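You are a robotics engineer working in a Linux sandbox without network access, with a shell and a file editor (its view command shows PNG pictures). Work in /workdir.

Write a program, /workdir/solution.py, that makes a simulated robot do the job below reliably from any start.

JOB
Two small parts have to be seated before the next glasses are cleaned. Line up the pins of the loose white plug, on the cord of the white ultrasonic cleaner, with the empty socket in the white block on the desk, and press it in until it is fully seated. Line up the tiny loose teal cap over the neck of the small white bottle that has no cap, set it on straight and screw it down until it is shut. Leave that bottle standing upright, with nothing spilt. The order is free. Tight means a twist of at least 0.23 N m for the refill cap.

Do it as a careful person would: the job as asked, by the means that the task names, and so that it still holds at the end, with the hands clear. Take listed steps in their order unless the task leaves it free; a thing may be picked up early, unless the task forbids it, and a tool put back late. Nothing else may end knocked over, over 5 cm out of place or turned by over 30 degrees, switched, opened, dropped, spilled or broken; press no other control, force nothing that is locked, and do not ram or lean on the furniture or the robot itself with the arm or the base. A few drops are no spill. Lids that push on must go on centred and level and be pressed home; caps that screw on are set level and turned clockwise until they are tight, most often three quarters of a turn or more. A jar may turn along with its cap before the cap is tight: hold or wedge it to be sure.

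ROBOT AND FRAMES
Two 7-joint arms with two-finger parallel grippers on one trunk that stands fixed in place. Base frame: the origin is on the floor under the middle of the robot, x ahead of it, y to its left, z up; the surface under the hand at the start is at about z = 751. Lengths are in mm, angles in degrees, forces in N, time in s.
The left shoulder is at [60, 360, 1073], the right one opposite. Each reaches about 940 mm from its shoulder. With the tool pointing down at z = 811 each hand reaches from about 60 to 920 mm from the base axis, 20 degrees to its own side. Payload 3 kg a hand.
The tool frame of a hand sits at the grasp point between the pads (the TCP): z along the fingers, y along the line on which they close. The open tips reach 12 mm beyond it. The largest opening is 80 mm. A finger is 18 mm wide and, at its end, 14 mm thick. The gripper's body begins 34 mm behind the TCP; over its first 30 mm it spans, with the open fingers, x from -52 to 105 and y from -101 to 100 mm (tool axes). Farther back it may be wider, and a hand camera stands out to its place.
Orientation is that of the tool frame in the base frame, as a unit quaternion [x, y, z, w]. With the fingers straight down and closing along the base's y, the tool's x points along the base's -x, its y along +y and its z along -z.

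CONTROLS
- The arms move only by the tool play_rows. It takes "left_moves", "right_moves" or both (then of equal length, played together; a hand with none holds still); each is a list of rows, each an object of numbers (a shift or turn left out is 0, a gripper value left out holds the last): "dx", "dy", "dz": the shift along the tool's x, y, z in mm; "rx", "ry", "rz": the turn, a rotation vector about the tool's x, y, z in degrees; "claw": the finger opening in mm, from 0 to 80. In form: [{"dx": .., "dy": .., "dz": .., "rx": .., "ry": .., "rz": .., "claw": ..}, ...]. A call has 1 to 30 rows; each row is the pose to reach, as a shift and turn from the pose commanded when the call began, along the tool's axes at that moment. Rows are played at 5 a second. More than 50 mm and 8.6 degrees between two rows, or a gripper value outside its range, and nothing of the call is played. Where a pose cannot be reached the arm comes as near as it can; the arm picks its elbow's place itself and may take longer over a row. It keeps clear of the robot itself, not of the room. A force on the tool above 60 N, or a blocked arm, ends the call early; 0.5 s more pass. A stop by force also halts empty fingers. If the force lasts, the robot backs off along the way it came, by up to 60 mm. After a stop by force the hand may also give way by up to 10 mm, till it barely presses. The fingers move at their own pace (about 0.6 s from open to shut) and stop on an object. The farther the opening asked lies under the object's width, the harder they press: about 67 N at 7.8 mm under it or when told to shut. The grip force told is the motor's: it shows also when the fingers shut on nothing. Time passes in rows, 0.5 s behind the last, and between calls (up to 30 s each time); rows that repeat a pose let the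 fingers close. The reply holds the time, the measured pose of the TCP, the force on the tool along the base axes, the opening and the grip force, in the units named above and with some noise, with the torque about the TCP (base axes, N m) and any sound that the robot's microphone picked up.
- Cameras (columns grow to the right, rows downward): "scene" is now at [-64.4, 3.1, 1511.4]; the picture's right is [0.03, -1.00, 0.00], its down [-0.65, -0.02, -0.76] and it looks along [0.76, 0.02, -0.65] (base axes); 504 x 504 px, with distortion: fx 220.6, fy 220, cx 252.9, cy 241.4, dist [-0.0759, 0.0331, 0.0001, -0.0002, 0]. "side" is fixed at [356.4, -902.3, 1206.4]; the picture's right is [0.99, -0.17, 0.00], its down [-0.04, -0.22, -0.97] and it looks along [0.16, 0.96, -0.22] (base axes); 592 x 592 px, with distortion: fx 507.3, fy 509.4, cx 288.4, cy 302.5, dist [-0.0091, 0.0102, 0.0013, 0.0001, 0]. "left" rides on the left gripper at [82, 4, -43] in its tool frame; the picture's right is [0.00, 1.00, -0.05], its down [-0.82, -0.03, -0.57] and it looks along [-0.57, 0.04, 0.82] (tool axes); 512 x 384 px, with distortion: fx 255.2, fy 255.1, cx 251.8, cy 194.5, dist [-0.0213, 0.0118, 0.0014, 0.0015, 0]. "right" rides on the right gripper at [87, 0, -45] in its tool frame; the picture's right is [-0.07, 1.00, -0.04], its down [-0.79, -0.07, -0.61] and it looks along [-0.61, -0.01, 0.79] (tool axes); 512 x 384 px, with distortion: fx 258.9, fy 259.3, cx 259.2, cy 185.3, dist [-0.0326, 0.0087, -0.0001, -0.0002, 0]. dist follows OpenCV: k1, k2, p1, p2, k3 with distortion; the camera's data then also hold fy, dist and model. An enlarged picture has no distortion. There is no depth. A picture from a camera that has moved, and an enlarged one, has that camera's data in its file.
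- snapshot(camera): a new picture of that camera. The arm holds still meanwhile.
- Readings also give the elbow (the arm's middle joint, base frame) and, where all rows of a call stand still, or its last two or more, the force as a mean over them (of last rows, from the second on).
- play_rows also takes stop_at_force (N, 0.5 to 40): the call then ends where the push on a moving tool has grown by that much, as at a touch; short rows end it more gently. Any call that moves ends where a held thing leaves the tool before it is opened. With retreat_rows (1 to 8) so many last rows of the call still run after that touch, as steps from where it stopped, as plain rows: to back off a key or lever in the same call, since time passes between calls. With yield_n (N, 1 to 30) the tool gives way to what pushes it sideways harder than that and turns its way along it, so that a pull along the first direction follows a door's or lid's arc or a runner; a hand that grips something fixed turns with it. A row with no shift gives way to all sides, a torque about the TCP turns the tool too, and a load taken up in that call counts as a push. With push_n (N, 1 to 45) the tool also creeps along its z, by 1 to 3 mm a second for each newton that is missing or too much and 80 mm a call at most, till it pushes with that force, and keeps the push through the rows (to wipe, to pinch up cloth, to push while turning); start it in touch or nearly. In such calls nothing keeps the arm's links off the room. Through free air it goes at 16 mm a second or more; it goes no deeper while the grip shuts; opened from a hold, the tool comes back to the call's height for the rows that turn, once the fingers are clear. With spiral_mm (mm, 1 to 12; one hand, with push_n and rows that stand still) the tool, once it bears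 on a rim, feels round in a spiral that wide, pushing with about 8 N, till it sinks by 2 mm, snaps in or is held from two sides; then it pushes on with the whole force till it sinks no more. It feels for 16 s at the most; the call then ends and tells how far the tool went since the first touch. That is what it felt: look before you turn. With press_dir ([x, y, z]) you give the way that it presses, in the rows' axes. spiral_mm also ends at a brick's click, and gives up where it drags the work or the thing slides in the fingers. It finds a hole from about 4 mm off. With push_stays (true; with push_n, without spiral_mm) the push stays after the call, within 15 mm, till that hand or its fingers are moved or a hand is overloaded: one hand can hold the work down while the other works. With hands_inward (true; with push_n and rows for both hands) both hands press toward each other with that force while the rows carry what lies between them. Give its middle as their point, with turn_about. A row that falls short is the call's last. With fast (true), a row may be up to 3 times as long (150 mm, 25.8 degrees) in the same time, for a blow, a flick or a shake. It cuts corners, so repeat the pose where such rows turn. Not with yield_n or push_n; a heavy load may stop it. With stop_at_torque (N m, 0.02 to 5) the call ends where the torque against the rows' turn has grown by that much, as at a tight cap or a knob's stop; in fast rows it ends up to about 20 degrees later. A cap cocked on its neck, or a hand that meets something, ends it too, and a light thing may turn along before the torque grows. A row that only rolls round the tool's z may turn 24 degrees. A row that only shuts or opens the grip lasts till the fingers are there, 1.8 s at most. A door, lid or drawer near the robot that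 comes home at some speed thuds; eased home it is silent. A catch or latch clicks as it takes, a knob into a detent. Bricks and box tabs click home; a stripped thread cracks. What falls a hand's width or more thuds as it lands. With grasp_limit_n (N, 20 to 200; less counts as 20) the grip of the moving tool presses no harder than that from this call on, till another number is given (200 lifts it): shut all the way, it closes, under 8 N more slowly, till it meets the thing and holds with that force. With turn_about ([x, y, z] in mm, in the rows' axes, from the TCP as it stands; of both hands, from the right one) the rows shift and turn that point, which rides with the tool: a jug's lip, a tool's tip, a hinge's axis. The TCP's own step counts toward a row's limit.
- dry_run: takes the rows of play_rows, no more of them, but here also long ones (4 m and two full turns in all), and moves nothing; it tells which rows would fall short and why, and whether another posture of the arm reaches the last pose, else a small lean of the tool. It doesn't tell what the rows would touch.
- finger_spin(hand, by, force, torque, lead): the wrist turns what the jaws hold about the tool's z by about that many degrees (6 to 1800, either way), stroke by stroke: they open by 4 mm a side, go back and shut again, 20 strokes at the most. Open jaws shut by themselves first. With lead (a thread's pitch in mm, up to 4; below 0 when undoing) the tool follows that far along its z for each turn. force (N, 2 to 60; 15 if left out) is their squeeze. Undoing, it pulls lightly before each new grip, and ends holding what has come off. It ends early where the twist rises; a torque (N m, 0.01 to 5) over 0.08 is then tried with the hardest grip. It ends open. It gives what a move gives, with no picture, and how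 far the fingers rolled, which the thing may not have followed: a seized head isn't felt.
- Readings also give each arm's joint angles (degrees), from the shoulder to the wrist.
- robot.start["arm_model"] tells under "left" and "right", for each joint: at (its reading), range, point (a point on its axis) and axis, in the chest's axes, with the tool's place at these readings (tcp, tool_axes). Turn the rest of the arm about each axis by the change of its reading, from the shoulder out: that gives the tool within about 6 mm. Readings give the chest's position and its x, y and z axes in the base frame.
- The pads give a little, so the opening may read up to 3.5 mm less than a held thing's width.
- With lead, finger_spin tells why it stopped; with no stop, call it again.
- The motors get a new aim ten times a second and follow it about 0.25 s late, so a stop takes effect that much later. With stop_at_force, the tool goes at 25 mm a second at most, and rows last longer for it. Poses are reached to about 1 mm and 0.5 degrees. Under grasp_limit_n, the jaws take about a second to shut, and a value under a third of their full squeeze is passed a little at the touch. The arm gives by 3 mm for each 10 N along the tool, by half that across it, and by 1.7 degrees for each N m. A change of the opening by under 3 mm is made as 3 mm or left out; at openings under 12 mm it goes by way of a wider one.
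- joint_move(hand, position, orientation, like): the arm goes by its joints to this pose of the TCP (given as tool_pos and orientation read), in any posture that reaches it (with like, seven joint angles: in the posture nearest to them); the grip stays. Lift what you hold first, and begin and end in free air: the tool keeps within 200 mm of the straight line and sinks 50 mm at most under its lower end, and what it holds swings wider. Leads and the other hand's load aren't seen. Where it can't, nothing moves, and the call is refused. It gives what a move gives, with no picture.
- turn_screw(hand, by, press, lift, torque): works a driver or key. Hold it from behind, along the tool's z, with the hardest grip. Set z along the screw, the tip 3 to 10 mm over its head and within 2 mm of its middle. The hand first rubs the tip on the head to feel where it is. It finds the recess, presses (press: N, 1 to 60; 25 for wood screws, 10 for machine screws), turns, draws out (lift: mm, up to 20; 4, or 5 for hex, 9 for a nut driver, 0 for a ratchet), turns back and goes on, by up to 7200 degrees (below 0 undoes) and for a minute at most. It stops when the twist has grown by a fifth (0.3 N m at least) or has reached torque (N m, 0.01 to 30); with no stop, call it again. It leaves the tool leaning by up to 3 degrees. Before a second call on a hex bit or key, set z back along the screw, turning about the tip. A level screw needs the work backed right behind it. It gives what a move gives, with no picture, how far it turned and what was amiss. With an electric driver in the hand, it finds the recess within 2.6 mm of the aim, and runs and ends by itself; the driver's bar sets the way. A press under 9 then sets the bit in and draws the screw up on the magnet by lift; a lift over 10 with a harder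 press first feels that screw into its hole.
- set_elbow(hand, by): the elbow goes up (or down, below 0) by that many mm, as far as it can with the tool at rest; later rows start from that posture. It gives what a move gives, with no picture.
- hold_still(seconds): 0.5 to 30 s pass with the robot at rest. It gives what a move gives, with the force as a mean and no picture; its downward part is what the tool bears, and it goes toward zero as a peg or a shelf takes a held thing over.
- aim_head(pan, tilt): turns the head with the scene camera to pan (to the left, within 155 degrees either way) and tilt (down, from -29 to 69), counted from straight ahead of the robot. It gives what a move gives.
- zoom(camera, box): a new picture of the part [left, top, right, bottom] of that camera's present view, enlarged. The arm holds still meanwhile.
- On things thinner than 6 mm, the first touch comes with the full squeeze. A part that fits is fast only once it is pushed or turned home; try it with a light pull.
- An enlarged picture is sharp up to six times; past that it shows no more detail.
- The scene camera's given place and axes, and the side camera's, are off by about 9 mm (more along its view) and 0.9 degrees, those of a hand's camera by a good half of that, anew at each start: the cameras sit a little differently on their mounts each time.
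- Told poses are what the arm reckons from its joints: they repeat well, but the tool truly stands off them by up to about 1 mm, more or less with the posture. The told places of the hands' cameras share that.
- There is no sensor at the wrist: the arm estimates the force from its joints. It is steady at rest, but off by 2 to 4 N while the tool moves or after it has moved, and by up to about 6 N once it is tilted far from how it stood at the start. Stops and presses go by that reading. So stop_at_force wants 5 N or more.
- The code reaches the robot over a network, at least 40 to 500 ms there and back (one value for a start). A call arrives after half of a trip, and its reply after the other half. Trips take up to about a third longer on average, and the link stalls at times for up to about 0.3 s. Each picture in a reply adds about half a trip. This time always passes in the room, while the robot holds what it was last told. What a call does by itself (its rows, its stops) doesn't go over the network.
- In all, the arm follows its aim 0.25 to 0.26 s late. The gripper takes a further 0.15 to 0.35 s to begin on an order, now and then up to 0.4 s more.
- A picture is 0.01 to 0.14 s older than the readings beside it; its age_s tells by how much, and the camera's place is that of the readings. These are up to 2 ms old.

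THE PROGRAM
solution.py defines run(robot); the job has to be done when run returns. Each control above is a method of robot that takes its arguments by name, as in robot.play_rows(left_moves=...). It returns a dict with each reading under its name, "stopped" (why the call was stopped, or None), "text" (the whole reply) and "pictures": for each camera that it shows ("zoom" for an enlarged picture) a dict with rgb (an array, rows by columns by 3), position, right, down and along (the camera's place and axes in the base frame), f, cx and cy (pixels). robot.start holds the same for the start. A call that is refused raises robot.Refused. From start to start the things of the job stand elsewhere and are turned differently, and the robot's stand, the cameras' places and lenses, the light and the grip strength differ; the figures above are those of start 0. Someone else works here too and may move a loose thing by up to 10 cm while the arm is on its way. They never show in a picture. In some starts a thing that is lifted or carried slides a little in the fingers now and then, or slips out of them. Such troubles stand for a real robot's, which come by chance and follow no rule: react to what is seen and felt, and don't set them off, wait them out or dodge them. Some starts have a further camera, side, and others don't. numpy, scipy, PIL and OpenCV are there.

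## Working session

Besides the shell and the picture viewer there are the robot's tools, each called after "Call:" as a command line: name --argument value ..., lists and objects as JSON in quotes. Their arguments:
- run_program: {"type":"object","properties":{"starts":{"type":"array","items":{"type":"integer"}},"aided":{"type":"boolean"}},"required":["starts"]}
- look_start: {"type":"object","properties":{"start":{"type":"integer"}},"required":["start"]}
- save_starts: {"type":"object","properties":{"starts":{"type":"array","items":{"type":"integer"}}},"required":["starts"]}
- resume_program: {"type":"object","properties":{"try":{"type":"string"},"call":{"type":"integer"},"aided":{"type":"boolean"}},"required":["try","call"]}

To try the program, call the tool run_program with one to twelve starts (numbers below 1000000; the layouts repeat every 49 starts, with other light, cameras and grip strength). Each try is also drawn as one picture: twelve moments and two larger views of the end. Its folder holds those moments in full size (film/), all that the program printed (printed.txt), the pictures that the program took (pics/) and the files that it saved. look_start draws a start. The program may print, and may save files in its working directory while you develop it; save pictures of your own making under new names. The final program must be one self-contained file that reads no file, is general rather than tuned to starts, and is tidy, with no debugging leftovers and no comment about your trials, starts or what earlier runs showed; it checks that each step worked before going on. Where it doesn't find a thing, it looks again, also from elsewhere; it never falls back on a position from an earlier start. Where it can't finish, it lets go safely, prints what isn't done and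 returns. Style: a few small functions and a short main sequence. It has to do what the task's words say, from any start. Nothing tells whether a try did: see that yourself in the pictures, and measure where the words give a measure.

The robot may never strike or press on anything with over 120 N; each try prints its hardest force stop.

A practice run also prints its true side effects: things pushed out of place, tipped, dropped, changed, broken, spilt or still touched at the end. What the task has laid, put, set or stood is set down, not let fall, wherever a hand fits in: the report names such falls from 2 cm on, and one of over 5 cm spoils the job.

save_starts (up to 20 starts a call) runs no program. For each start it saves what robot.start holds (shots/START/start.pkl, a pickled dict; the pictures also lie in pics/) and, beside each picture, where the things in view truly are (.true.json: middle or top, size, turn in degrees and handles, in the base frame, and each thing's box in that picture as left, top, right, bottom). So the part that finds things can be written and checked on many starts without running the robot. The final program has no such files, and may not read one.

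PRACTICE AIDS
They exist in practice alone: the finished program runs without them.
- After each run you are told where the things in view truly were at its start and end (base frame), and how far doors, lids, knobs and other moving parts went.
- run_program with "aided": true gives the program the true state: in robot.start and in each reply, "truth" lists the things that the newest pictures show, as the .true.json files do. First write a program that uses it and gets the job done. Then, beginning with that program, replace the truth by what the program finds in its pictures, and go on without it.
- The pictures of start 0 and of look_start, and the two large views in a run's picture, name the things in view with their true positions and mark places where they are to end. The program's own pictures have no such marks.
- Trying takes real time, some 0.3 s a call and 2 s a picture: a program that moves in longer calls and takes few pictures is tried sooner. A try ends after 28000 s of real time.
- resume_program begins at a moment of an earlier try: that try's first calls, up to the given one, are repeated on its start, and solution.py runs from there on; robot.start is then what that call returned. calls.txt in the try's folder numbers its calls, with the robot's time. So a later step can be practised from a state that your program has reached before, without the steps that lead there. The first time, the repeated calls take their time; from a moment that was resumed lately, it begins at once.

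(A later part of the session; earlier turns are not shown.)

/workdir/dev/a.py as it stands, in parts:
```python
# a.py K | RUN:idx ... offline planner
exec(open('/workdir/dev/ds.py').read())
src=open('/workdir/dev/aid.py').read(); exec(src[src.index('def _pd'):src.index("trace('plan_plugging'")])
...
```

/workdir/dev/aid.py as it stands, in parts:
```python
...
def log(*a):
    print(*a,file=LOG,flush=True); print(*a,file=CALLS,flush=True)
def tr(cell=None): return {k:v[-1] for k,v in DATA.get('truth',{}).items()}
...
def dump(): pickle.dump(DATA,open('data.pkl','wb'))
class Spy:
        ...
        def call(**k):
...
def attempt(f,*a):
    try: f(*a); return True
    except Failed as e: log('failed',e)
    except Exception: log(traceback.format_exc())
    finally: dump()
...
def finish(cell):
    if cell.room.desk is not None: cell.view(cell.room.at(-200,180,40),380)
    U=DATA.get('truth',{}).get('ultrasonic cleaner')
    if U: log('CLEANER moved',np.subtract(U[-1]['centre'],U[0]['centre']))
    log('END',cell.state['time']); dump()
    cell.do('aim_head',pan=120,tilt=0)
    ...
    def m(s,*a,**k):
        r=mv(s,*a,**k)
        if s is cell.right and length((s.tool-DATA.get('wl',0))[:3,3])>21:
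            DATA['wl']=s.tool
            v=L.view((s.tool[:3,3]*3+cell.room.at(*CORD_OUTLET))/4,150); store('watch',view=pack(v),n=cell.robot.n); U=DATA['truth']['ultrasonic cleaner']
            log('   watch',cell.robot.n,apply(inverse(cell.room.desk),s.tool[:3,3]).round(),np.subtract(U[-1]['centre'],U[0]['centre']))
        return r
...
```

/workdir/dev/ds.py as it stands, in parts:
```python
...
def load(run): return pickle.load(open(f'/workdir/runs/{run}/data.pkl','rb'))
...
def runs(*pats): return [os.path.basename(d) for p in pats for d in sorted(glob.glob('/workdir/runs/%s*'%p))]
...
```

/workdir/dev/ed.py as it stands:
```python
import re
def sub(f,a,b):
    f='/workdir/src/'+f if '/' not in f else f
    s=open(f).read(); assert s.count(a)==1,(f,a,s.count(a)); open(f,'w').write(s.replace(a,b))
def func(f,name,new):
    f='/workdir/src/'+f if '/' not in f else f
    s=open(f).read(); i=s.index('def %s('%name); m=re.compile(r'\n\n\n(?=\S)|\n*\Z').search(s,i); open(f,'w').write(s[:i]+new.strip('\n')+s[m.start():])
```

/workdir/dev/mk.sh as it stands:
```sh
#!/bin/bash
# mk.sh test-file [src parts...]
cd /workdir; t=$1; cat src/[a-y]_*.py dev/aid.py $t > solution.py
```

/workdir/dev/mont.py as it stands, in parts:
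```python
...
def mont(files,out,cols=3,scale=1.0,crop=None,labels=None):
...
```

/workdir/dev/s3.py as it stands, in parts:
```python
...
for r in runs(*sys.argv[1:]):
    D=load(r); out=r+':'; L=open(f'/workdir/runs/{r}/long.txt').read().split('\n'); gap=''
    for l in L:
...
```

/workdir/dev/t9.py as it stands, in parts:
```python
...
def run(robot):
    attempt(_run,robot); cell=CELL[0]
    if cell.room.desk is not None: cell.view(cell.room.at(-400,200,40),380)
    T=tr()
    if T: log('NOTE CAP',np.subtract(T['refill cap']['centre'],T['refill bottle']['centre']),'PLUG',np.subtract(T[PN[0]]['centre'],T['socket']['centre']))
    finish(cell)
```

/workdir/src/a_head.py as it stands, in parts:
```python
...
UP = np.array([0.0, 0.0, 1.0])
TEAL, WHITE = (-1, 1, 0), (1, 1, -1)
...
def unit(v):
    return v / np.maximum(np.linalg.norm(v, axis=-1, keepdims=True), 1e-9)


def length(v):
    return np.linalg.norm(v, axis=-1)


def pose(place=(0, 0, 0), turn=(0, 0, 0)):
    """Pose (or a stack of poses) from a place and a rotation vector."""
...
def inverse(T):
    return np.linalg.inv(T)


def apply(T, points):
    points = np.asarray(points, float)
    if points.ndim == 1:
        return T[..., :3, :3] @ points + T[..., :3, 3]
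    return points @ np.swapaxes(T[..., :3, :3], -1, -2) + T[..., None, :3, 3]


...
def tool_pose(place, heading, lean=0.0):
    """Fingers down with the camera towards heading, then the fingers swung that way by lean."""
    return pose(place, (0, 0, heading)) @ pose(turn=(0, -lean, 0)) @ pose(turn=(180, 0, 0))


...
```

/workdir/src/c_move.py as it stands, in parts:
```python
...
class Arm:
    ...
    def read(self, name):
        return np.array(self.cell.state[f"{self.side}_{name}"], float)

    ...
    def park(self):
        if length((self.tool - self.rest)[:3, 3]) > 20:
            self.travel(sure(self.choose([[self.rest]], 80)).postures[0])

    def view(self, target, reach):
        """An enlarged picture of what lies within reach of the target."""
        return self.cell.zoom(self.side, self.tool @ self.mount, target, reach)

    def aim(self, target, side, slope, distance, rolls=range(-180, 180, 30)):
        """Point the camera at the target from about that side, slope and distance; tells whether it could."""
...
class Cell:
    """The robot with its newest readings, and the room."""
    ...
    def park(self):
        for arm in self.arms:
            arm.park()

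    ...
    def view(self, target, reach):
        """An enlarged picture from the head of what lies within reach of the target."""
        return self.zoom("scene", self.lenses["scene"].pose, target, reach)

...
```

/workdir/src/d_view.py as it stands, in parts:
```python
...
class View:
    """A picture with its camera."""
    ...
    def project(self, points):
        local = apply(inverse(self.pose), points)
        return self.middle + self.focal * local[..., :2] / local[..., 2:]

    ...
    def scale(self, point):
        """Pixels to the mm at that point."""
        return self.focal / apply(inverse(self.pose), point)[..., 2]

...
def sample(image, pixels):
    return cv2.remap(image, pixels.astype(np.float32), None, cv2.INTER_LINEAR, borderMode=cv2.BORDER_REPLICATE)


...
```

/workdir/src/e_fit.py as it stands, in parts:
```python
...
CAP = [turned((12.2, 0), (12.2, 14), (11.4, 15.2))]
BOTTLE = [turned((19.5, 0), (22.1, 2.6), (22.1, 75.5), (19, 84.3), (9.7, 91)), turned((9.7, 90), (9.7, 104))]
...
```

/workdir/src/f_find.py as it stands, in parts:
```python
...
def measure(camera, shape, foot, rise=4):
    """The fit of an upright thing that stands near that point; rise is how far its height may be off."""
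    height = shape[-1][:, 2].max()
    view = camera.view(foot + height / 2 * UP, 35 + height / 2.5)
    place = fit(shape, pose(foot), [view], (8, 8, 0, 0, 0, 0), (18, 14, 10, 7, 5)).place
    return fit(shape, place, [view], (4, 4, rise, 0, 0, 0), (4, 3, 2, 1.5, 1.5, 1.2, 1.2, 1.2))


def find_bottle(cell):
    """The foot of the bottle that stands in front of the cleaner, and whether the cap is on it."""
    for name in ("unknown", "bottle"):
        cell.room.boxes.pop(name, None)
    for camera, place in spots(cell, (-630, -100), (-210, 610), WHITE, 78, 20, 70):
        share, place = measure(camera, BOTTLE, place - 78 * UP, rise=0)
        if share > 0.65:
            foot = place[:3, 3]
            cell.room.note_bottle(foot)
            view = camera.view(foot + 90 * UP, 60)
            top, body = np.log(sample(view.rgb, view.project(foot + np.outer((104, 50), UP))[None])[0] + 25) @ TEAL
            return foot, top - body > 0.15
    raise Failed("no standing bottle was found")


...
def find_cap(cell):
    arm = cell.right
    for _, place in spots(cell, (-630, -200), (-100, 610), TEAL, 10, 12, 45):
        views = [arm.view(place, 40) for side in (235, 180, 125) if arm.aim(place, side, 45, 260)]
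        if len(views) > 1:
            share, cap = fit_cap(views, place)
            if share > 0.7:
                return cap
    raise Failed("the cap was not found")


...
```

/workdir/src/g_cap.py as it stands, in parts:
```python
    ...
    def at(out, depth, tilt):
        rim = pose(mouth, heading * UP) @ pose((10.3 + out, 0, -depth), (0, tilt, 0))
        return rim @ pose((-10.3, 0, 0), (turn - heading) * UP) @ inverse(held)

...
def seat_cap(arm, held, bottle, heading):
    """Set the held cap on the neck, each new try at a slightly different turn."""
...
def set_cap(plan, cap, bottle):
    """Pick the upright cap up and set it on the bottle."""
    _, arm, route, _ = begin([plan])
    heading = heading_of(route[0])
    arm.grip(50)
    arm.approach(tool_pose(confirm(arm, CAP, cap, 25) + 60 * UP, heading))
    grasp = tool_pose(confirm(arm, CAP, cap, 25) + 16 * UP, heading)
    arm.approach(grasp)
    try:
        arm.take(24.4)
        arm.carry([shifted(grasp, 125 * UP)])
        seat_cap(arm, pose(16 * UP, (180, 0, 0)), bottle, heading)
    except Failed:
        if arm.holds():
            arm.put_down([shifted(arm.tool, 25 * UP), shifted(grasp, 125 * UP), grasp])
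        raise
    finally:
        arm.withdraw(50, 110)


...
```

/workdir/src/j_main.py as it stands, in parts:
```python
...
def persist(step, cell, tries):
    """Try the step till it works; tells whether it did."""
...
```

```bash
cd /workdir && ls runs/054_start198/pics | sed -n '95,135p' | tr '\n' ' '; sed -n '335,360p' runs/054_start198/calls.txt | cut -c1-150; cat dev/mont.py
```

```text
212_zoom.json 212_zoom.png 224_zoom.json 224_zoom.png 238_zoom.json 238_zoom.png 276_zoom.json 276_zoom.png 277_zoom.json 277_zoom.png 278_zoom.json 278_zoom.png 279_zoom.json 279_zoom.png 280_zoom.json 280_zoom.png 281_zoom.json 281_zoom.png 282_zoom.json 282_zoom.png 287_zoom.json 287_zoom.png 290_zoom.json 290_zoom.png 295_zoom.json 295_zoom.png 300_zoom.json 300_zoom.png 306_zoom.json 306_zoom.png 316_zoom.json 316_zoom.png 317_zoom.json 317_zoom.png 331_zoom.json 331_zoom.png 332_zoom.json 332_zoom.png 333_zoom.json 333_zoom.png 334_zoom.json 335 466.8 s play_rows
336 468.6 s joint_move
337 469.9 s joint_move
338 471.2 s joint_move
339 472.5 s joint_move
340 473.9 s joint_move
341 474.0 s zoom
342 474.2 s zoom
343 474.4 s zoom
344 474.6 s zoom
345 476.6 s joint_move
346 477.6 s joint_move
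347 478.8 s joint_move
348 478.9 s zoom
349 479.2 s zoom
350 479.4 s zoom
351 479.5 s zoom
352 481.1 s joint_move
353 482.7 s joint_move
354 484.1 s joint_move
355 484.2 s zoom
356 484.4 s zoom
357 484.6 s zoom
358 484.8 s zoom
359 486.9 s joint_move
360 488.2 s joint_move
import sys,cv2,numpy as np
def mont(files,out,cols=3,scale=1.0,crop=None,labels=None):
    ims=[]
    for i,f in enumerate(files):
        im=cv2.imread(f) if isinstance(f,str) else f
        if im is None: continue
        if crop: im=im[crop[1]:crop[3],crop[0]:crop[2]]
        if scale!=1: im=cv2.resize(im,None,fx=scale,fy=scale,interpolation=cv2.INTER_CUBIC if scale>1 else cv2.INTER_AREA)
        im=im.copy()
        lab=labels[i] if labels else (f[-30:] if isinstance(f,str) else '')
        cv2.putText(im,str(lab),(3,12),0,0.4,(0,255,255),1)
        ims.append(im)
    h=max(i.shape[0] for i in ims);w=max(i.shape[1] for i in ims)
    rows=(len(ims)+cols-1)//cols
    M=np.zeros((rows*h,cols*w,3),np.uint8)
    for k,i in enumerate(ims):
        M[k//cols*h:k//cols*h+i.shape[0],k%cols*w:k%cols*w+i.shape[1]]=i
    cv2.imwrite(out,M)
if __name__=='__main__':
    mont(sys.argv[4:],sys.argv[1],int(sys.argv[2]),float(sys.argv[3]))
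```

```bash
cd /workdir && ls runs/054_start198/pics/*.png | wc -l; grep -n zoom runs/054_start198/calls.txt | wc -l; cat > dev/pic.py <<'E'
# pic.py RUN call... : sheet of the program's zoom pictures by Spy call number
import sys,glob,re,os
sys.path.insert(0,'/workdir/dev'); from mont import mont
def pics(run):
    fs=sorted(glob.glob(f'/workdir/runs/{run}/pics/*_zoom.png'),key=lambda f:int(os.path.basename(f).split('_')[0]))
    ns=[int(m[1]) for l in open(f'/workdir/runs/{run}/long.txt') for m in [re.match(r'   #(\d+) zoom',l)] if m]
    return dict(zip(ns,fs))
if __name__=='__main__':
    P=pics(sys.argv[1]); ns=[n for a in sys.argv[2:] for n in (range(int(a.split('-')[0]),int(a.split('-')[-1])+1)) if n in P]
    mont([P[n] for n in ns],'/tmp/m.png',min(len(ns),3 if len(ns)<7 else 5),1 if len(ns)<7 else .6,labels=ns)
E
python dev/pic.py 054_start198 291 342 349 356
```

```text
151
145
```

View /tmp/m.png

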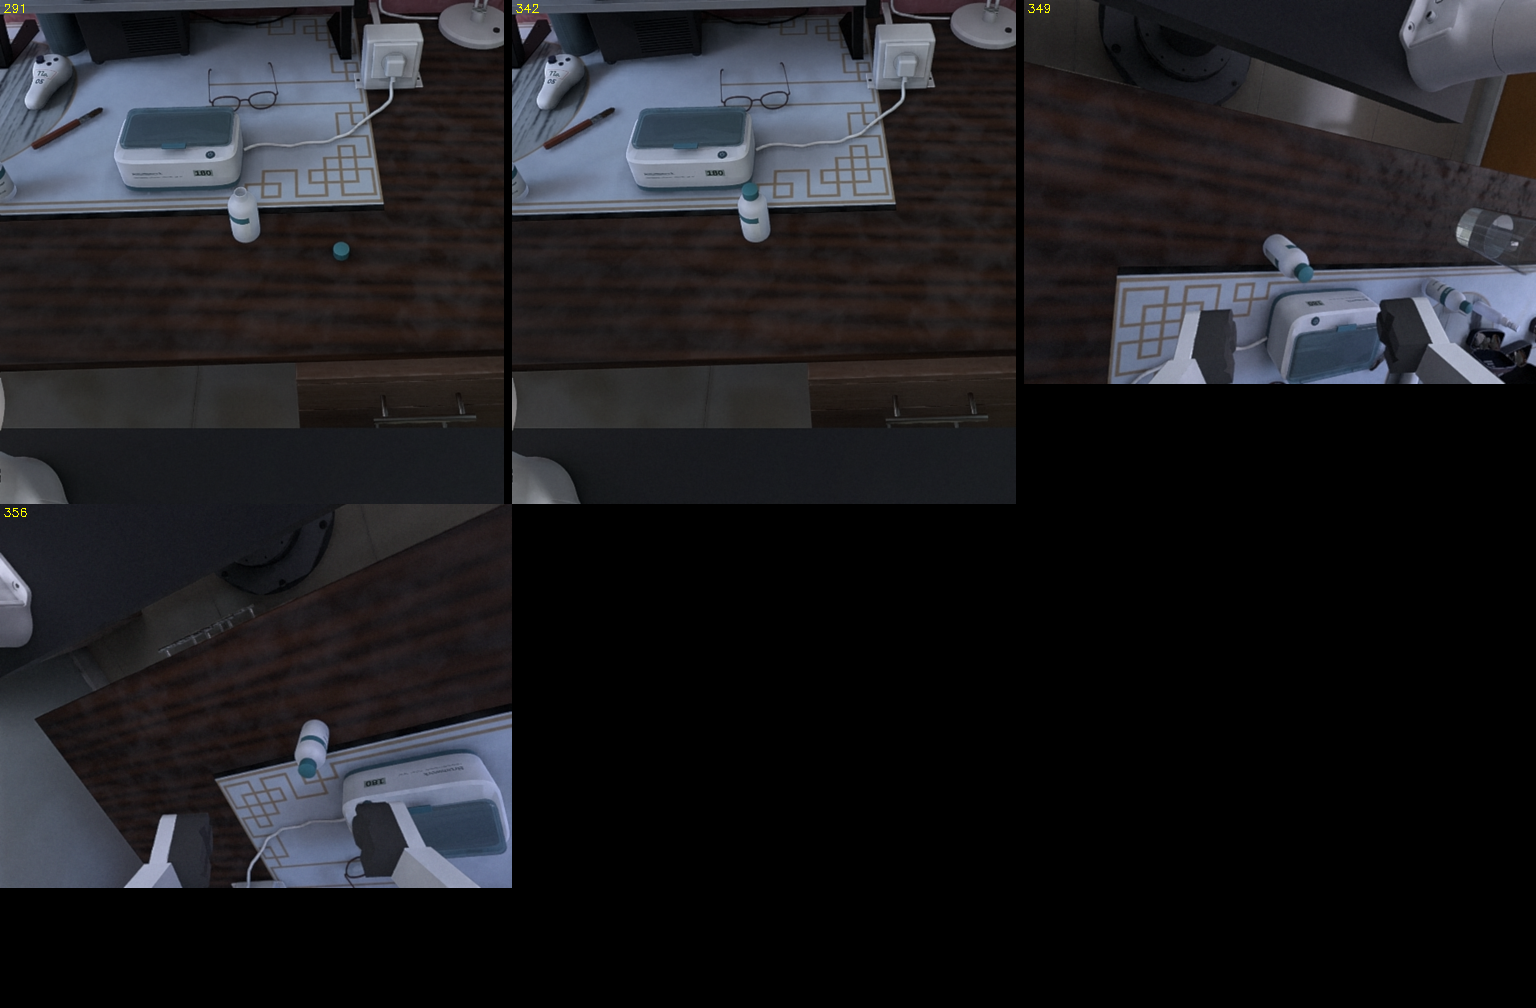

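```bash
cd /workdir && cat runs/054_start198/pics/276_zoom.json | head -c 600; echo; cat > /tmp/bd.py <<'E'
exec(open('/workdir/dev/ds.py').read())
import re,json
from pic import pics
S=[]
for r in runs('0'):
    try: D=load(r); L=open(f'/workdir/runs/{r}/long.txt').read().split('\n')
    except Exception: continue
    if 'truth' not in D or 'corr' not in D or 'refill bottle' not in D['truth']: continue
    P=pics(r); T=D['truth']
    if not any('survey' in l for l in L): continue
    prev=-9
    for l in L:
        m=re.match(r'#(\d+) measure .* bottle (\w+)',l)
        if m:
            n=int(m[1])
            if n-1 in P and n-1!=prev:
                j=json.load(open(P[n-1][:-3]+'json')); j['rgb']=cv2.imread(P[n-1])[...,::-1]
                v=View(j,D['corr'][m[2]]); B=np.array(T['refill bottle'][0]['centre'])-52*UP
                if v.scale(B)<1.2: S.append((r,n-1,m[2],j,D['corr'][m[2]],D['desk'],B,np.array(T['refill cap'][0]['centre']) if 'refill cap' in T and not any('hook' in x for x in L[:L.index(l)]) else None))
            prev=n
pickle.dump(S,open('/tmp/bd.pkl','wb')); print(len(S),len({s[0].split('start')[1] for s in S}),sum(s[2]!='scene' for s in S))
E
python /tmp/bd.py
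```

```text
{"position": [-73.8, -0.1, 1507.8], "right": [-0.0006, -1.0, -0.0001], "down": [-0.7081, 0.0005, -0.7062], "along": [0.7062, -0.0004, -0.7081], "f": 3810.2, "cx": -343.3, "cy": 717.9, "age_s": 0.023}
181 44 25
```

```bash
cd /workdir && cat > /tmp/be.py <<'E'
exec(open('/workdir/dev/ds.py').read())
S=pickle.load(open('/tmp/bd.pkl','rb'))
def standouts(view, colour, feet, radius, height, k=0.15):
    signal = np.log(view.rgb + 25) @ np.float32(colour)
    away = unit((feet - view.pose[:3, 3]) * (1, 1, 0))[:, None]
    axis, across = feet[:, None] + np.linspace(0, height, 8)[:, None] * UP, np.cross(away, UP)
    def step(points, outward):
        inside, outside = (sample(signal, view.project(points + r * outward)) for r in (radius - 5, radius + 5))
        return np.tanh((inside - outside) / k)
    votes = np.minimum(step(axis, across), step(axis, -across)).sum(1) + step(axis[:, :1], -away)[:, 0] + step(axis[:, -1:], away)[:, 0]
    out=[]
    for _ in range(3):
        i=votes.argmax(); out.append((feet[i],votes[i])); votes[length(feet-feet[i])<50]=-99
    return out
def grid(low,high): return np.mgrid[low[0]:high[0]:4,low[1]:high[1]:4,:1].reshape(3,-1).T
res={'b':[],'c':[]}
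for r,n,cam,j,corr,desk,B,C in S:
    v=View(j,corr)
    for tag,T,col,rad,h,g in (('b',B,WHITE,22,76,grid((-630,-100),(-210,610))),('c',None if C is None else C-7.6*UP,TEAL,12,15,grid((-630,-200),(-100,610)))):
        if T is None: continue
        o=standouts(v,col,apply(desk,g),rad,h); e=[length((p-T)[:2]) for p,_ in o]; i=int(np.argmin(e))
        res[tag].append((i,e[i],o[i][1],max(x[1] for k,x in enumerate(o) if k!=i)))
        if i or e[i]>15: print(tag,r,n,cam,np.round(e),np.round([x[1] for x in o],1))
for t in res: R=np.array(res[t]); print(t,len(R),np.percentile(R,(0,5,50,95,100),axis=0))
E
python /tmp/be.py | tail -60
```

```text
b 029_start106 60 right [237.   6. 276.] [9.2 8.6 7. ]
b 029_start106 68 right [237.   6. 238.] [9.  8.5 6.3]
b 029_start106 76 right [236.   6. 276.] [9.  8.5 7.5]
b 029_start121 94 scene [ 16. 371.  76.] [9.  3.5 3.3]
b 029_start131 54 scene [ 17. 336. 405.] [9.9 4.4 3.4]
b 029_start131 84 scene [ 17. 336. 405.] [9.3 4.2 3.3]
c 029_start134 70 scene [ 97. 274. 174.] [10.   5.5  4.7]
b 029_start138 92 scene [ 20. 179. 213.] [9.3 4.5 3.9]
b 029_start138 180 scene [ 15. 179.  73.] [9.3 4.6 3.7]
b 029_start143 88 scene [ 22. 189. 210.] [9.6 3.  2.8]
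b 030_start38 62 scene [ 18. 269. 191.] [9.5 4.6 3.1]
b 036_start38 62 scene [ 16. 269. 172.] [9.6 3.9 3.4]
b 037_start37 314 scene [ 40. 365. 274.] [9.8 3.  2.7]
b 037_start37 492 scene [ 40. 365. 277.] [9.8 3.  2.8]
b 037_start37 678 scene [ 40. 365. 219.] [9.8 3.  2.7]
c 041_start37 162 scene [116.  53.  54.] [10.   6.7  5.3]
c 041_start37 169 right [112.  59. 118.] [10.   7.1  6.3]
b 047_start40 56 scene [ 19. 180. 245.] [9.2 5.3 5. ]
b 054_start206 530 right [273.   8. 141.] [7.7 7.6 7.2]
b 181 [[ 0.    0.64  5.6   2.45]
 [ 0.    1.91  7.58  3.  ]
 [ 0.    6.67  9.68  4.63]
 [ 0.   16.27  9.99  7.73]
 [ 1.   39.87 10.    9.16]]
c 132 [[ 0.    0.46  6.74  3.77]
 [ 0.    0.78  9.98  4.92]
 [ 0.    2.85  9.99  5.84]
 [ 0.    7.22 10.    7.41]
 [ 1.   96.81 10.    9.98]]
```

```bash
cd /workdir && python - <<'E'
exec(open('dev/ed.py').read())
func('e_fit.py','blobs','''
def standouts(view, feet, colour, radius, height):
    """The three of these feet on which a cylinder of that size best stands out by its colour."""
    signal = np.log(view.rgb + 25) @ np.float32(colour)
    away = unit((feet - view.pose[:3, 3]) * (1, 1, 0))[:, None]
    axis, across = feet[:, None] + np.outer(np.linspace(0, height, 8), UP), np.cross(away, UP)

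    def contrast(points, outward):
        inside, outside = (sample(signal, view.project(points + r * outward)) for r in (radius - 5, radius + 5))
        return np.tanh((inside - outside) / 0.15)

    sides = np.minimum(contrast(axis, across), contrast(axis, -across))
    votes = np.c_[sides, contrast(axis[:, :1], -away), contrast(axis[:, -1:], away)].sum(1)
    for _ in range(3):
        best = feet[votes.argmax()]
        votes[length(feet - best) < 50] = -np.inf
        yield best
''')
func('f_find.py','spots','''
def spots(cell, low, high, *looks):
    """Where a thing may stand in a part of the desk, with the camera that shows it: the head's, then a hand's."""
    feet = apply(cell.room.desk, np.mgrid[low[0]:high[0]:4, low[1]:high[1]:4, :1].reshape(3, -1).T)
    cell.park()
    for camera, side in ((cell, None), (cell.right, 250), (cell.right, 130)):
        if side is None or camera.aim(feet.mean(0), side, 60, 480):
            for foot in standouts(camera.view(feet.mean(0), (high[1] - low[1]) / 2), feet, *looks):
                yield camera, foot
''')
sub('f_find.py','''    for camera, place in spots(cell, (-630, -100), (-210, 610), WHITE, 78, 20, 70):
        share, place = measure(camera, BOTTLE, place - 78 * UP, rise=0)''','''    for camera, foot in spots(cell, (-630, -100), (-210, 610), WHITE, 22, 76):
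        share, place = measure(camera, BOTTLE, foot, rise=0)''')
sub('f_find.py','''    for _, place in spots(cell, (-630, -200), (-100, 610), TEAL, 10, 12, 45):
''','''    for _, foot in spots(cell, (-630, -200), (-100, 610), TEAL, 12, 15):
        place = foot + 9 * UP
''')
sub('g_cap.py','seat_cap(arm, pose(16 * UP, (180, 0, 0)), bottle, heading)','seat_cap(arm, inverse(tool_pose(16 * UP, heading)), bottle, heading)')
E
tail -c 200 src/e_fit.py | cat -A | tail -4
cat > dev/t10.py <<'E'
def run(robot):
    cell=Cell(robot)
    attempt(lambda: persist(survey,cell,2) and persist(shut_bottle,cell,4))
    attempt(cell.park)
    cell.view(cell.room.at(-400,200,40),380); T=tr()
    if T: log('NOTE CAP',np.subtract(T['refill cap']['centre'],T['refill bottle']['centre']))
    finish(cell)
E
dev/mk.sh dev/t10.py; grep -A12 'in hand' runs/054_start202/log.txt | head -8 | cut -c1-200; grep -B12 'shift_plug FAILED' runs/054_start203/long.txt | cut -c1-200; grep -A14 '  touch' runs/054_start201/log.txt | tail -15 | cut -c1-150;  grep -A40 'plan_screwing' runs/054_start201/log.txt | cut -c1-150
```

```text
        votes[length(feet - best) < 50] = -np.inf$
        yield best$
$
$
  in hand 0.86 [-0.12  1.12 -1.14] [-15.12  14.92   6.16]
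#141 insert_plug FAILED the plug has turned in the fingers
TROUBLE plug_in the plug has turned in the fingers
#148 measure Fit(0.83 [322.3 196.7 743.6] z[0. 0. 1.] h180) bottle scene 
#149 find_bottle [322.35 196.67 743.61] | False  
#150 socket_is_empty True  
#162 spot_plug [676.3   12.52 768.24]  
#180 spot_plug [673.99  11.97 767.69]  
   #119 zoom right
  confirm plug 0.97 [-0.62  0.76  0.49] [-1.27  2.41 -0.23]
   #120 play_ r 167.1 [799.8, -93.6, 794.3] F [1.3, 2.0, -0.7] Tz 0.14 -0.04 gap 52.0 0.1 [ 37.  60. -16.  77. -68.  36. -30.] {'stop_at_force': 12} 
   #121 play_ r 167.9 [799.6, -94.6, 794.1] F [1.9, 1.9, -0.6] Tz 0.14 -0.07 gap 52.0 0.1 [ 37.  60. -16.  77. -68.  36. -30.]  
   #122 play_ r 169.1 [798.7, -94.0, 794.8] F [1.4, 1.4, 0.8] Tz 0.14 -0.01 gap 52.0 0.1 [ 37.  60. -16.  77. -68.  36. -30.]  
   #123 play_ r 170.3 [799.8, -93.6, 794.3] F [1.5, 2.0, -0.3] Tz 0.14 -0.05 gap 52.0 0.0 [ 37.  60. -16.  77. -68.  36. -30.]  
   #124 play_ r 171.5 [799.1, -93.5, 794.1] F [2.0, 1.9, 0.0] Tz 0.14 -0.03 gap 52.0 0.0 [ 37.  60. -16.  77. -68.  36. -30.]  
   #125 play_ r 173.2 [798.9, -94.5, 794.2] F [2.7, 1.1, -0.2] Tz 0.14 -0.02 gap 39.5 26.7 [ 37.  60. -16.  77. -68.  36. -30.]  
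   #126 play_ r 174.4 [799.8, -94.3, 809.3] F [0.7, 2.2, -1.1] Tz 0.14 -0.11 gap 39.5 27.1 [ 37.  58. -16.  78. -68.  36. -31.]  
   #127 play_ r 176.2 [704.8, -107.8, 809.3] F [1.3, 1.8, 0.6] Tz 0.14 -0.1 gap 10.7 0.2 [ 43.  52. -13.  87. -53.  60. -21.]  ['stopped in row 7 (right hand): the held thing left the tool; the comman
   #128 play_ r 177.6 [705.0, -107.8, 809.1] F [1.1, 1.4, 0.5] Tz 0.14 -0.08 gap 57.7 0.0 [ 42.  52. -13.  87. -53.  60. -21.]  
   #129 play_ r 179.4 [674.1, -55.6, 853.8] F [2.1, 1.4, 0.9] Tz 0.01 -0.23 gap 57.7 0.1 [ 47.  48. -11.  87. -50.  66. -22.]  
#129 shift_plug FAILED what the hand carried slipped out or got caught
  touch 6.2 222.7 [920.7, -183.7, 834.5] F [2.5, 4.3, 3.1] gap 0.5 ([956.0, -184.0, 836.0], -90.0, 90)
  press 5.1 224.2 [921.8, -184.1, 834.9] F [3.6, 4.3, 3.2] gap 0.5 ([956.0, -184.0, 836.0], -90.0, 90)
  press 4.8 225.1 [922.1, -184.0, 835.0] F [-0.3, 3.8, 4.0] gap 0.6 ([956.0, -184.0, 836.0], -90.0, 90)
  press 4.6 226.0 [922.3, -183.9, 835.0] F [-3.6, 3.2, 4.3] gap 0.6 ([957.0, -184.0, 836.0], -91.0, 90)
  press 3.3 226.9 [923.6, -184.0, 834.7] F [-5.2, 3.1, 4.4] gap 0.6 ([958.0, -184.0, 836.0], -91.0, 90)
   #143 play_ r 227.7 [925.0, -184.1, 834.6] F [-4.4, 3.0, 3.6] Tz -0.04 -0.23 gap 0.7 0.5 [  32.   78.  -38.   51. -139.   24.    2.]  ['heard: snap'
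  press 1.9 227.7 [925.0, -184.1, 834.6] F [-4.4, 3.0, 3.6] gap 0.7 ([959.0, -184.0, 836.0], -91.0, 90)
  press 1.6 228.6 [925.3, -184.3, 834.3] F [-10.3, 2.8, 5.1] gap 0.7 ([960.0, -184.0, 836.0], -90.0, 90)
  press 1.5 229.5 [925.4, -184.3, 834.3] F [-13.9, 2.1, 5.9] gap 0.7 ([960.0, -184.0, 836.0], -90.0, 90)
  press 1.4 230.3 [925.5, -184.3, 834.2] F [-18.1, 1.2, 7.0] gap 0.6 ([960.0, -184.0, 836.0], -90.0, 90)
  press 1.1 231.2 [925.8, -184.4, 834.6] F [-26.9, -0.7, 8.4] gap 0.6 ([960.0, -184.0, 836.0], -90.0, 90)
  press 1.1 232.1 [925.8, -184.4, 834.6] F [-32.1, -0.7, 9.6] gap 0.6 ([960.0, -184.0, 836.0], -90.0, 90)
  after 234.1 [876.5, -182.8, 836.1] F [3.3, 2.7, 3.3] gap 0.5 ([960.0, -184.0, 836.0], -90.0, 90) ([973.0, -184.0, 836.0], -90.0, 90)
#150 press_plug   
#158 socket_is_empty False  
#397 plan_screwing Plan(2.86 right [  2.  51.  19.  89.  38. 101.  38.] [455.1 -19.6 811.8] z[-0.85  0.49 -0.21] h150) | Plan(3.67 left [ 36.  22.  28
#403 measure Fit(0.83 [447.5 -16.9 756.3] z[0. 0. 1.] h180) bottle right 
#405 measure Fit(0.84 [447.2 -16.8 756.2] z[0. 0. 1.] h180) bottle right 
#418 measure Fit(0.99 [451.2 -16.9 850.8] z[0. 0. 1.] h180) cap left 
#426 stroke 0.03 [451.2 -18.4 863.6] gap 22 F [ 1.2 -0.9 -2.4] 
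#433 stroke 0.02 [451.6 -18.2 863.4] gap 22 F [-0.1 -1.5 -2. ] 
#440 stroke 0.04 [451.3 -17.6 862.6] gap 22 F [ 0.3 -1.1 -2.6] 
#447 stroke -0.01 [450.3 -17.3 862.4] gap 22 F [ 0.6 -1.5 -2.3] 
#454 stroke -0.11 [450.2 -17.6 862.3] gap 22 F [ 1.5 -1.4 -1.9] 
#461 stroke 0.00 [451.  -18.  861.4] gap 22 F [ 1.2 -1.5 -2.6] 
#468 stroke 0.01 [451.  -17.7 861.3] gap 22 F [ 0.6 -1.9 -2.5] 
#475 stroke -0.01 [451.5 -18.2 860.6] gap 22 F [ 0.8 -0.8 -1.3] 
#482 stroke 0.02 [451.9 -17.8 861.3] gap 22 F [ 1.  -1.2 -2.3] 
#489 stroke 0.14 [450.9 -17.5 859.8] gap 22 F [ 1.  -1.8 -2.2] 
#505 stroke 0.58 [451.4 -16.6 861. ] gap 45 F [ 1.4 -1.3 -2.6] 
#511 stroke 0.59 [451.6 -16.9 860.9] gap 45 F [ 0.6 -1.8 -2.6] 
#521 screw_cap   
NOTE CAP [ 0.  0. 47.] PLUG [-13.   0.   0.]
CLEANER moved [0. 0. 0.]
END 827.8
```

Call:
run_program --starts '[134,144,106,133,198]' --aided true

```text
start 134: the program ran to its end; ended at 344 s after 234 calls; force stops 0; side effects: refill was pushed out of place; picture: runs/055_start134/film.png
truly, at the start (base frame, mm): ultrasonic cleaner plug middle [694.0, -87.0, 767.0], turned -56.0 degrees; socket middle [924.0, -294.0, 828.0], turned -96.0 degrees; refill bottle middle [580.0, 120.0, 800.0], turned -47.0 degrees; cleaner lid middle [781.0, 118.0, 841.0], turned to -0.0 degrees (shut 0.0, open 98.0); cleaner start button middle [713.0, 65.0, 832.0], slid to -0.0 (shut 0.0, open 2.0); keyboard middle [951.0, 30.0, 1037.0], turned -94.0 degrees; refill cap middle [565.0, -131.0, 755.0], turned -38.0 degrees; ultrasonic cleaner middle [770.0, 119.0, 790.0], turned -96.0 degrees; refill cap middle [745.0, 414.0, 849.0], turned -135.0 degrees; ultrasonic cleaner cord middle [740.0, -114.0, 771.0]; empty refill bottle middle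 [745.0, 414.0, 801.0], turned -135.0 degrees
truly, at the end (base frame, mm): ultrasonic cleaner plug middle [694.0, -87.0, 767.0], turned -56.0 degrees; socket middle [924.0, -294.0, 828.0], turned -96.0 degrees; refill bottle middle [565.0, -133.0, 800.0], turned -47.0 degrees; measuring jug middle [607.0, 524.0, 820.0], turned -96.0 degrees
truly, parts that move: cleaner lid turns from 0 (shut) to 98 (open) degrees: -0 at the start, -0 to -0 on the way, -0 at the end; cleaner start button slides from 0 (shut) to 2 (open) mm: -0 at the start, -0 to -0 on the way, -0 at the end; reading glasses left temple turns from 84 (shut) to 0 (open) degrees: 0 at the start, 0 to 0 on the way, 0 at the end; reading glasses right temple turns from 88 (shut) to 0 (open) degrees: 0 at the start, 0 to 0 on the way, 0 at the end; top pedestal drawer slides from 0 (shut) to 455 (open) mm: 0 at the start, 0 to 0 on the way, 0 at the end; middle pedestal drawer slides from 0 (shut) to 455 (open) mm: 0 at the start, 0 to 0 on the way, 0 at the end
shut_bottle, try 1: a thing is no longer where it was seen

start 144: the program ran to its end; ended at 1184 s after 803 calls; force stops 0; side effects: none; picture: runs/055_start144/film.png
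truly, at the start (base frame, mm): ultrasonic cleaner plug middle [832.0, 49.0, 770.0], turned 68.0 degrees; socket middle [917.0, -78.0, 829.0], turned -86.0 degrees; refill bottle middle [561.0, 285.0, 801.0], turned 112.0 degrees; cleaner start button middle [649.0, 240.0, 833.0], slid to -0.0 (shut 0.0, open 2.0); cleaner lid middle [706.0, 304.0, 842.0], turned to -0.0 degrees (shut 0.0, open 98.0); refill cap middle [523.0, 17.0, 757.0], turned -88.0 degrees; refill cap middle [615.0, 608.0, 850.0], turned -102.0 degrees; ultrasonic cleaner middle [695.0, 304.0, 792.0], turned -86.0 degrees; measuring jug middle [446.0, 631.0, 822.0], turned -103.0 degrees; empty refill bottle middle [615.0, 608.0, 803.0], turned -102.0 degrees
truly, at the end (base frame, mm): ultrasonic cleaner plug middle [832.0, 49.0, 770.0], turned 68.0 degrees; socket middle [917.0, -78.0, 829.0], turned -86.0 degrees; refill bottle middle [561.0, 285.0, 801.0], turned 112.0 degrees; measuring jug middle [446.0, 631.0, 822.0], turned -103.0 degrees; refill cap middle [615.0, 608.0, 850.0], turned -102.0 degrees
truly, parts that move: cleaner start button slides from 0 (shut) to 2 (open) mm: -0 at the start, -0 to -0 on the way, -0 at the end; cleaner lid turns from 0 (shut) to 98 (open) degrees: -0 at the start, -0 to -0 on the way, -0 at the end; reading glasses left temple turns from 84 (shut) to 0 (open) degrees: 0 at the start, 0 to 0 on the way, 0 at the end; desk lamp switch slides from 0 (shut) to 2 (open) mm: -0 at the start, -0 to -0 on the way, -0 at the end; reading glasses right temple turns from 88 (shut) to 0 (open) degrees: 0 at the start, 0 to 0 on the way, 0 at the end; top pedestal drawer slides from 0 (shut) to 455 (open) mm: 0 at the start, 0 to 0 on the way, 0 at the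 end; middle pedestal drawer slides from 0 (shut) to 455 (open) mm: 0 at the start, 0 to 0 on the way, 0 at the end
shut_bottle, try 1: the cap could not be turned upright
shut_bottle, try 2: the cap could not be turned upright
shut_bottle, try 3: the cap could not be turned upright
shut_bottle, try 4: the cap could not be turned upright

start 106: the program ran to its end; ended at 477 s after 323 calls; force stops 0; side effects: none; picture: runs/055_start106/film.png
truly, at the start (base frame, mm): ultrasonic cleaner plug middle [876.0, 87.0, 772.0], turned 46.0 degrees; socket middle [922.0, -52.0, 832.0], turned -83.0 degrees; refill bottle middle [575.0, 62.0, 804.0], turned -82.0 degrees; cleaner start button middle [636.0, 251.0, 836.0], slid to -0.0 (shut 0.0, open 2.0); cleaner lid middle [690.0, 318.0, 845.0], turned to -0.0 degrees (shut 0.0, open 98.0); keyboard middle [876.0, 270.0, 1042.0], turned -81.0 degrees; refill cap middle [528.0, 9.0, 759.0], turned -68.0 degrees; ultrasonic cleaner middle [679.0, 316.0, 794.0], turned -83.0 degrees; refill cap middle [578.0, 603.0, 852.0], turned -123.0 degrees
truly, at the end (base frame, mm): ultrasonic cleaner plug middle [876.0, 87.0, 772.0], turned 46.0 degrees; socket middle [922.0, -52.0, 832.0], turned -83.0 degrees; refill bottle middle [577.0, 60.0, 804.0], turned -83.0 degrees; refill cap middle [578.0, 603.0, 852.0], turned -123.0 degrees; measuring jug middle [429.0, 674.0, 824.0], turned -83.0 degrees
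truly, parts that move: cleaner start button slides from 0 (shut) to 2 (open) mm: -0 at the start, -0 to -0 on the way, -0 at the end; cleaner lid turns from 0 (shut) to 98 (open) degrees: -0 at the start, -0 to -0 on the way, -0 at the end; reading glasses left temple turns from 84 (shut) to 0 (open) degrees: 0 at the start, 0 to 0 on the way, 0 at the end; desk lamp switch slides from 0 (shut) to 2 (open) mm: -0 at the start, -0 to -0 on the way, -0 at the end; reading glasses right temple turns from 88 (shut) to 0 (open) degrees: 0 at the start, 0 to 0 on the way, 0 at the end; top pedestal drawer slides from 0 (shut) to 455 (open) mm: 0 at the start, 0 to 0 on the way, 0 at the end; middle pedestal drawer slides from 0 (shut) to 455 (open) mm: 0 at the start, 0 to 0 on the way, 0 at the end
shut_bottle, try 1: what the hand carried slipped out or got caught

start 133: the program ran to its end; ended at 365 s after 229 calls; force stops 0; side effects: none; picture: runs/055_start133/film.png
truly, at the start (base frame, mm): ultrasonic cleaner plug middle [621.0, -63.0, 765.0], turned 112.0 degrees; socket middle [822.0, -270.0, 823.0], turned -91.0 degrees; refill bottle middle [435.0, 224.0, 795.0], turned -4.0 degrees; cleaner lid middle [646.0, 129.0, 836.0], turned to -0.0 degrees (shut 0.0, open 98.0); cleaner start button middle [583.0, 71.0, 827.0], slid to -0.0 (shut 0.0, open 2.0); keyboard middle [823.0, 55.0, 1031.0], turned -89.0 degrees; ultrasonic cleaner middle [635.0, 130.0, 785.0], turned -91.0 degrees; refill cap middle [595.0, 440.0, 843.0], turned -105.0 degrees; computer mouse middle [984.0, -122.0, 1037.0], turned -116.0 degrees; ultrasonic cleaner cord middle [687.0, -68.0, 768.0]; refill cap middle [452.0, -146.0, 750.0], turned -62.0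 degrees; lens brush middle [645.0, 350.0, 750.0], turned -31.0 degrees; empty refill bottle middle [595.0, 440.0, 796.0], turned -105.0 degrees
truly, at the end (base frame, mm): ultrasonic cleaner plug middle [621.0, -63.0, 765.0], turned 112.0 degrees; socket middle [822.0, -270.0, 823.0], turned -91.0 degrees; refill bottle middle [438.0, 224.0, 795.0], turned 3.0 degrees; measuring jug middle [462.0, 539.0, 815.0], turned -123.0 degrees; refill cap middle [595.0, 440.0, 843.0], turned -105.0 degrees; refill cap middle [438.0, 224.0, 842.0], turned 118.0 degrees
truly, parts that move: cleaner lid turns from 0 (shut) to 98 (open) degrees: -0 at the start, -0 to -0 on the way, -0 at the end; cleaner start button slides from 0 (shut) to 2 (open) mm: -0 at the start, -0 to -0 on the way, -0 at the end; reading glasses left temple turns from 84 (shut) to 0 (open) degrees: 0 at the start, 0 to 0 on the way, 0 at the end; desk lamp switch slides from 0 (shut) to 2 (open) mm: -0 at the start, -0 to -0 on the way, -0 at the end; top pedestal drawer slides from 0 (shut) to 455 (open) mm: 0 at the start, 0 to 0 on the way, 0 at the end; reading glasses right temple turns from 88 (shut) to 0 (open) degrees: 0 at the start, 0 to 0 on the way, 0 at the end; monitor screen turns from 0 (shut) to 15 (open) degrees: -0 at the start, -0 to -0 on the way, -0 at the end; middle pedestal drawer slides from 0 (shut) to 455 (open) mm: 0 at the start, 0 to 0 on the way, 0 at the end

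start 198: the program ran to its end; ended at 352 s after 253 calls; force stops 0; side effects: none; picture: runs/055_start198/film.png
truly, at the start (base frame, mm): ultrasonic cleaner plug middle [811.0, -40.0, 762.0], turned -54.0 degrees; socket middle [806.0, -154.0, 821.0], turned -88.0 degrees; refill bottle middle [455.0, 114.0, 793.0], turned 151.0 degrees; cleaner start button middle [549.0, 174.0, 825.0], slid to -0.0 (shut 0.0, open 2.0); cleaner lid middle [608.0, 236.0, 834.0], turned to -0.0 degrees (shut 0.0, open 98.0); keyboard middle [791.0, 160.0, 1031.0], turned -85.0 degrees; ultrasonic cleaner middle [597.0, 235.0, 783.0], turned -88.0 degrees; refill cap middle [534.0, 543.0, 842.0], turned -76.0 degrees
truly, at the end (base frame, mm): ultrasonic cleaner plug middle [811.0, -40.0, 762.0], turned -54.0 degrees; socket middle [806.0, -154.0, 821.0], turned -88.0 degrees; refill bottle middle [459.0, 113.0, 793.0], turned 150.0 degrees; refill cap middle [534.0, 543.0, 842.0], turned -76.0 degrees; measuring jug middle [381.0, 615.0, 813.0], turned -88.0 degrees; empty refill bottle middle [534.0, 543.0, 794.0], turned -76.0 degrees
truly, parts that move: cleaner start button slides from 0 (shut) to 2 (open) mm: -0 at the start, -0 to -0 on the way, -0 at the end; cleaner lid turns from 0 (shut) to 98 (open) degrees: -0 at the start, -0 to -0 on the way, -0 at the end; reading glasses left temple turns from 84 (shut) to 0 (open) degrees: 0 at the start, 0 to 0 on the way, 0 at the end; desk lamp switch slides from 0 (shut) to 2 (open) mm: -0 at the start, -0 to -0 on the way, -0 at the end; reading glasses right temple turns from 88 (shut) to 0 (open) degrees: 0 at the start, 0 to 0 on the way, 0 at the end; monitor screen turns from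 0 (shut) to 15 (open) degrees: -0 at the start, -0 to -0 on the way, -0 at the end; computer power button slides from 0 (shut) to 2 (open) mm: -0 at the start, -0 to -0 on the way, -0 at the end; top pedestal drawer slides from 0 (shut) to 455 (open) mm: 0 at the start, 0 to 0 on the way, 0 at the end
```

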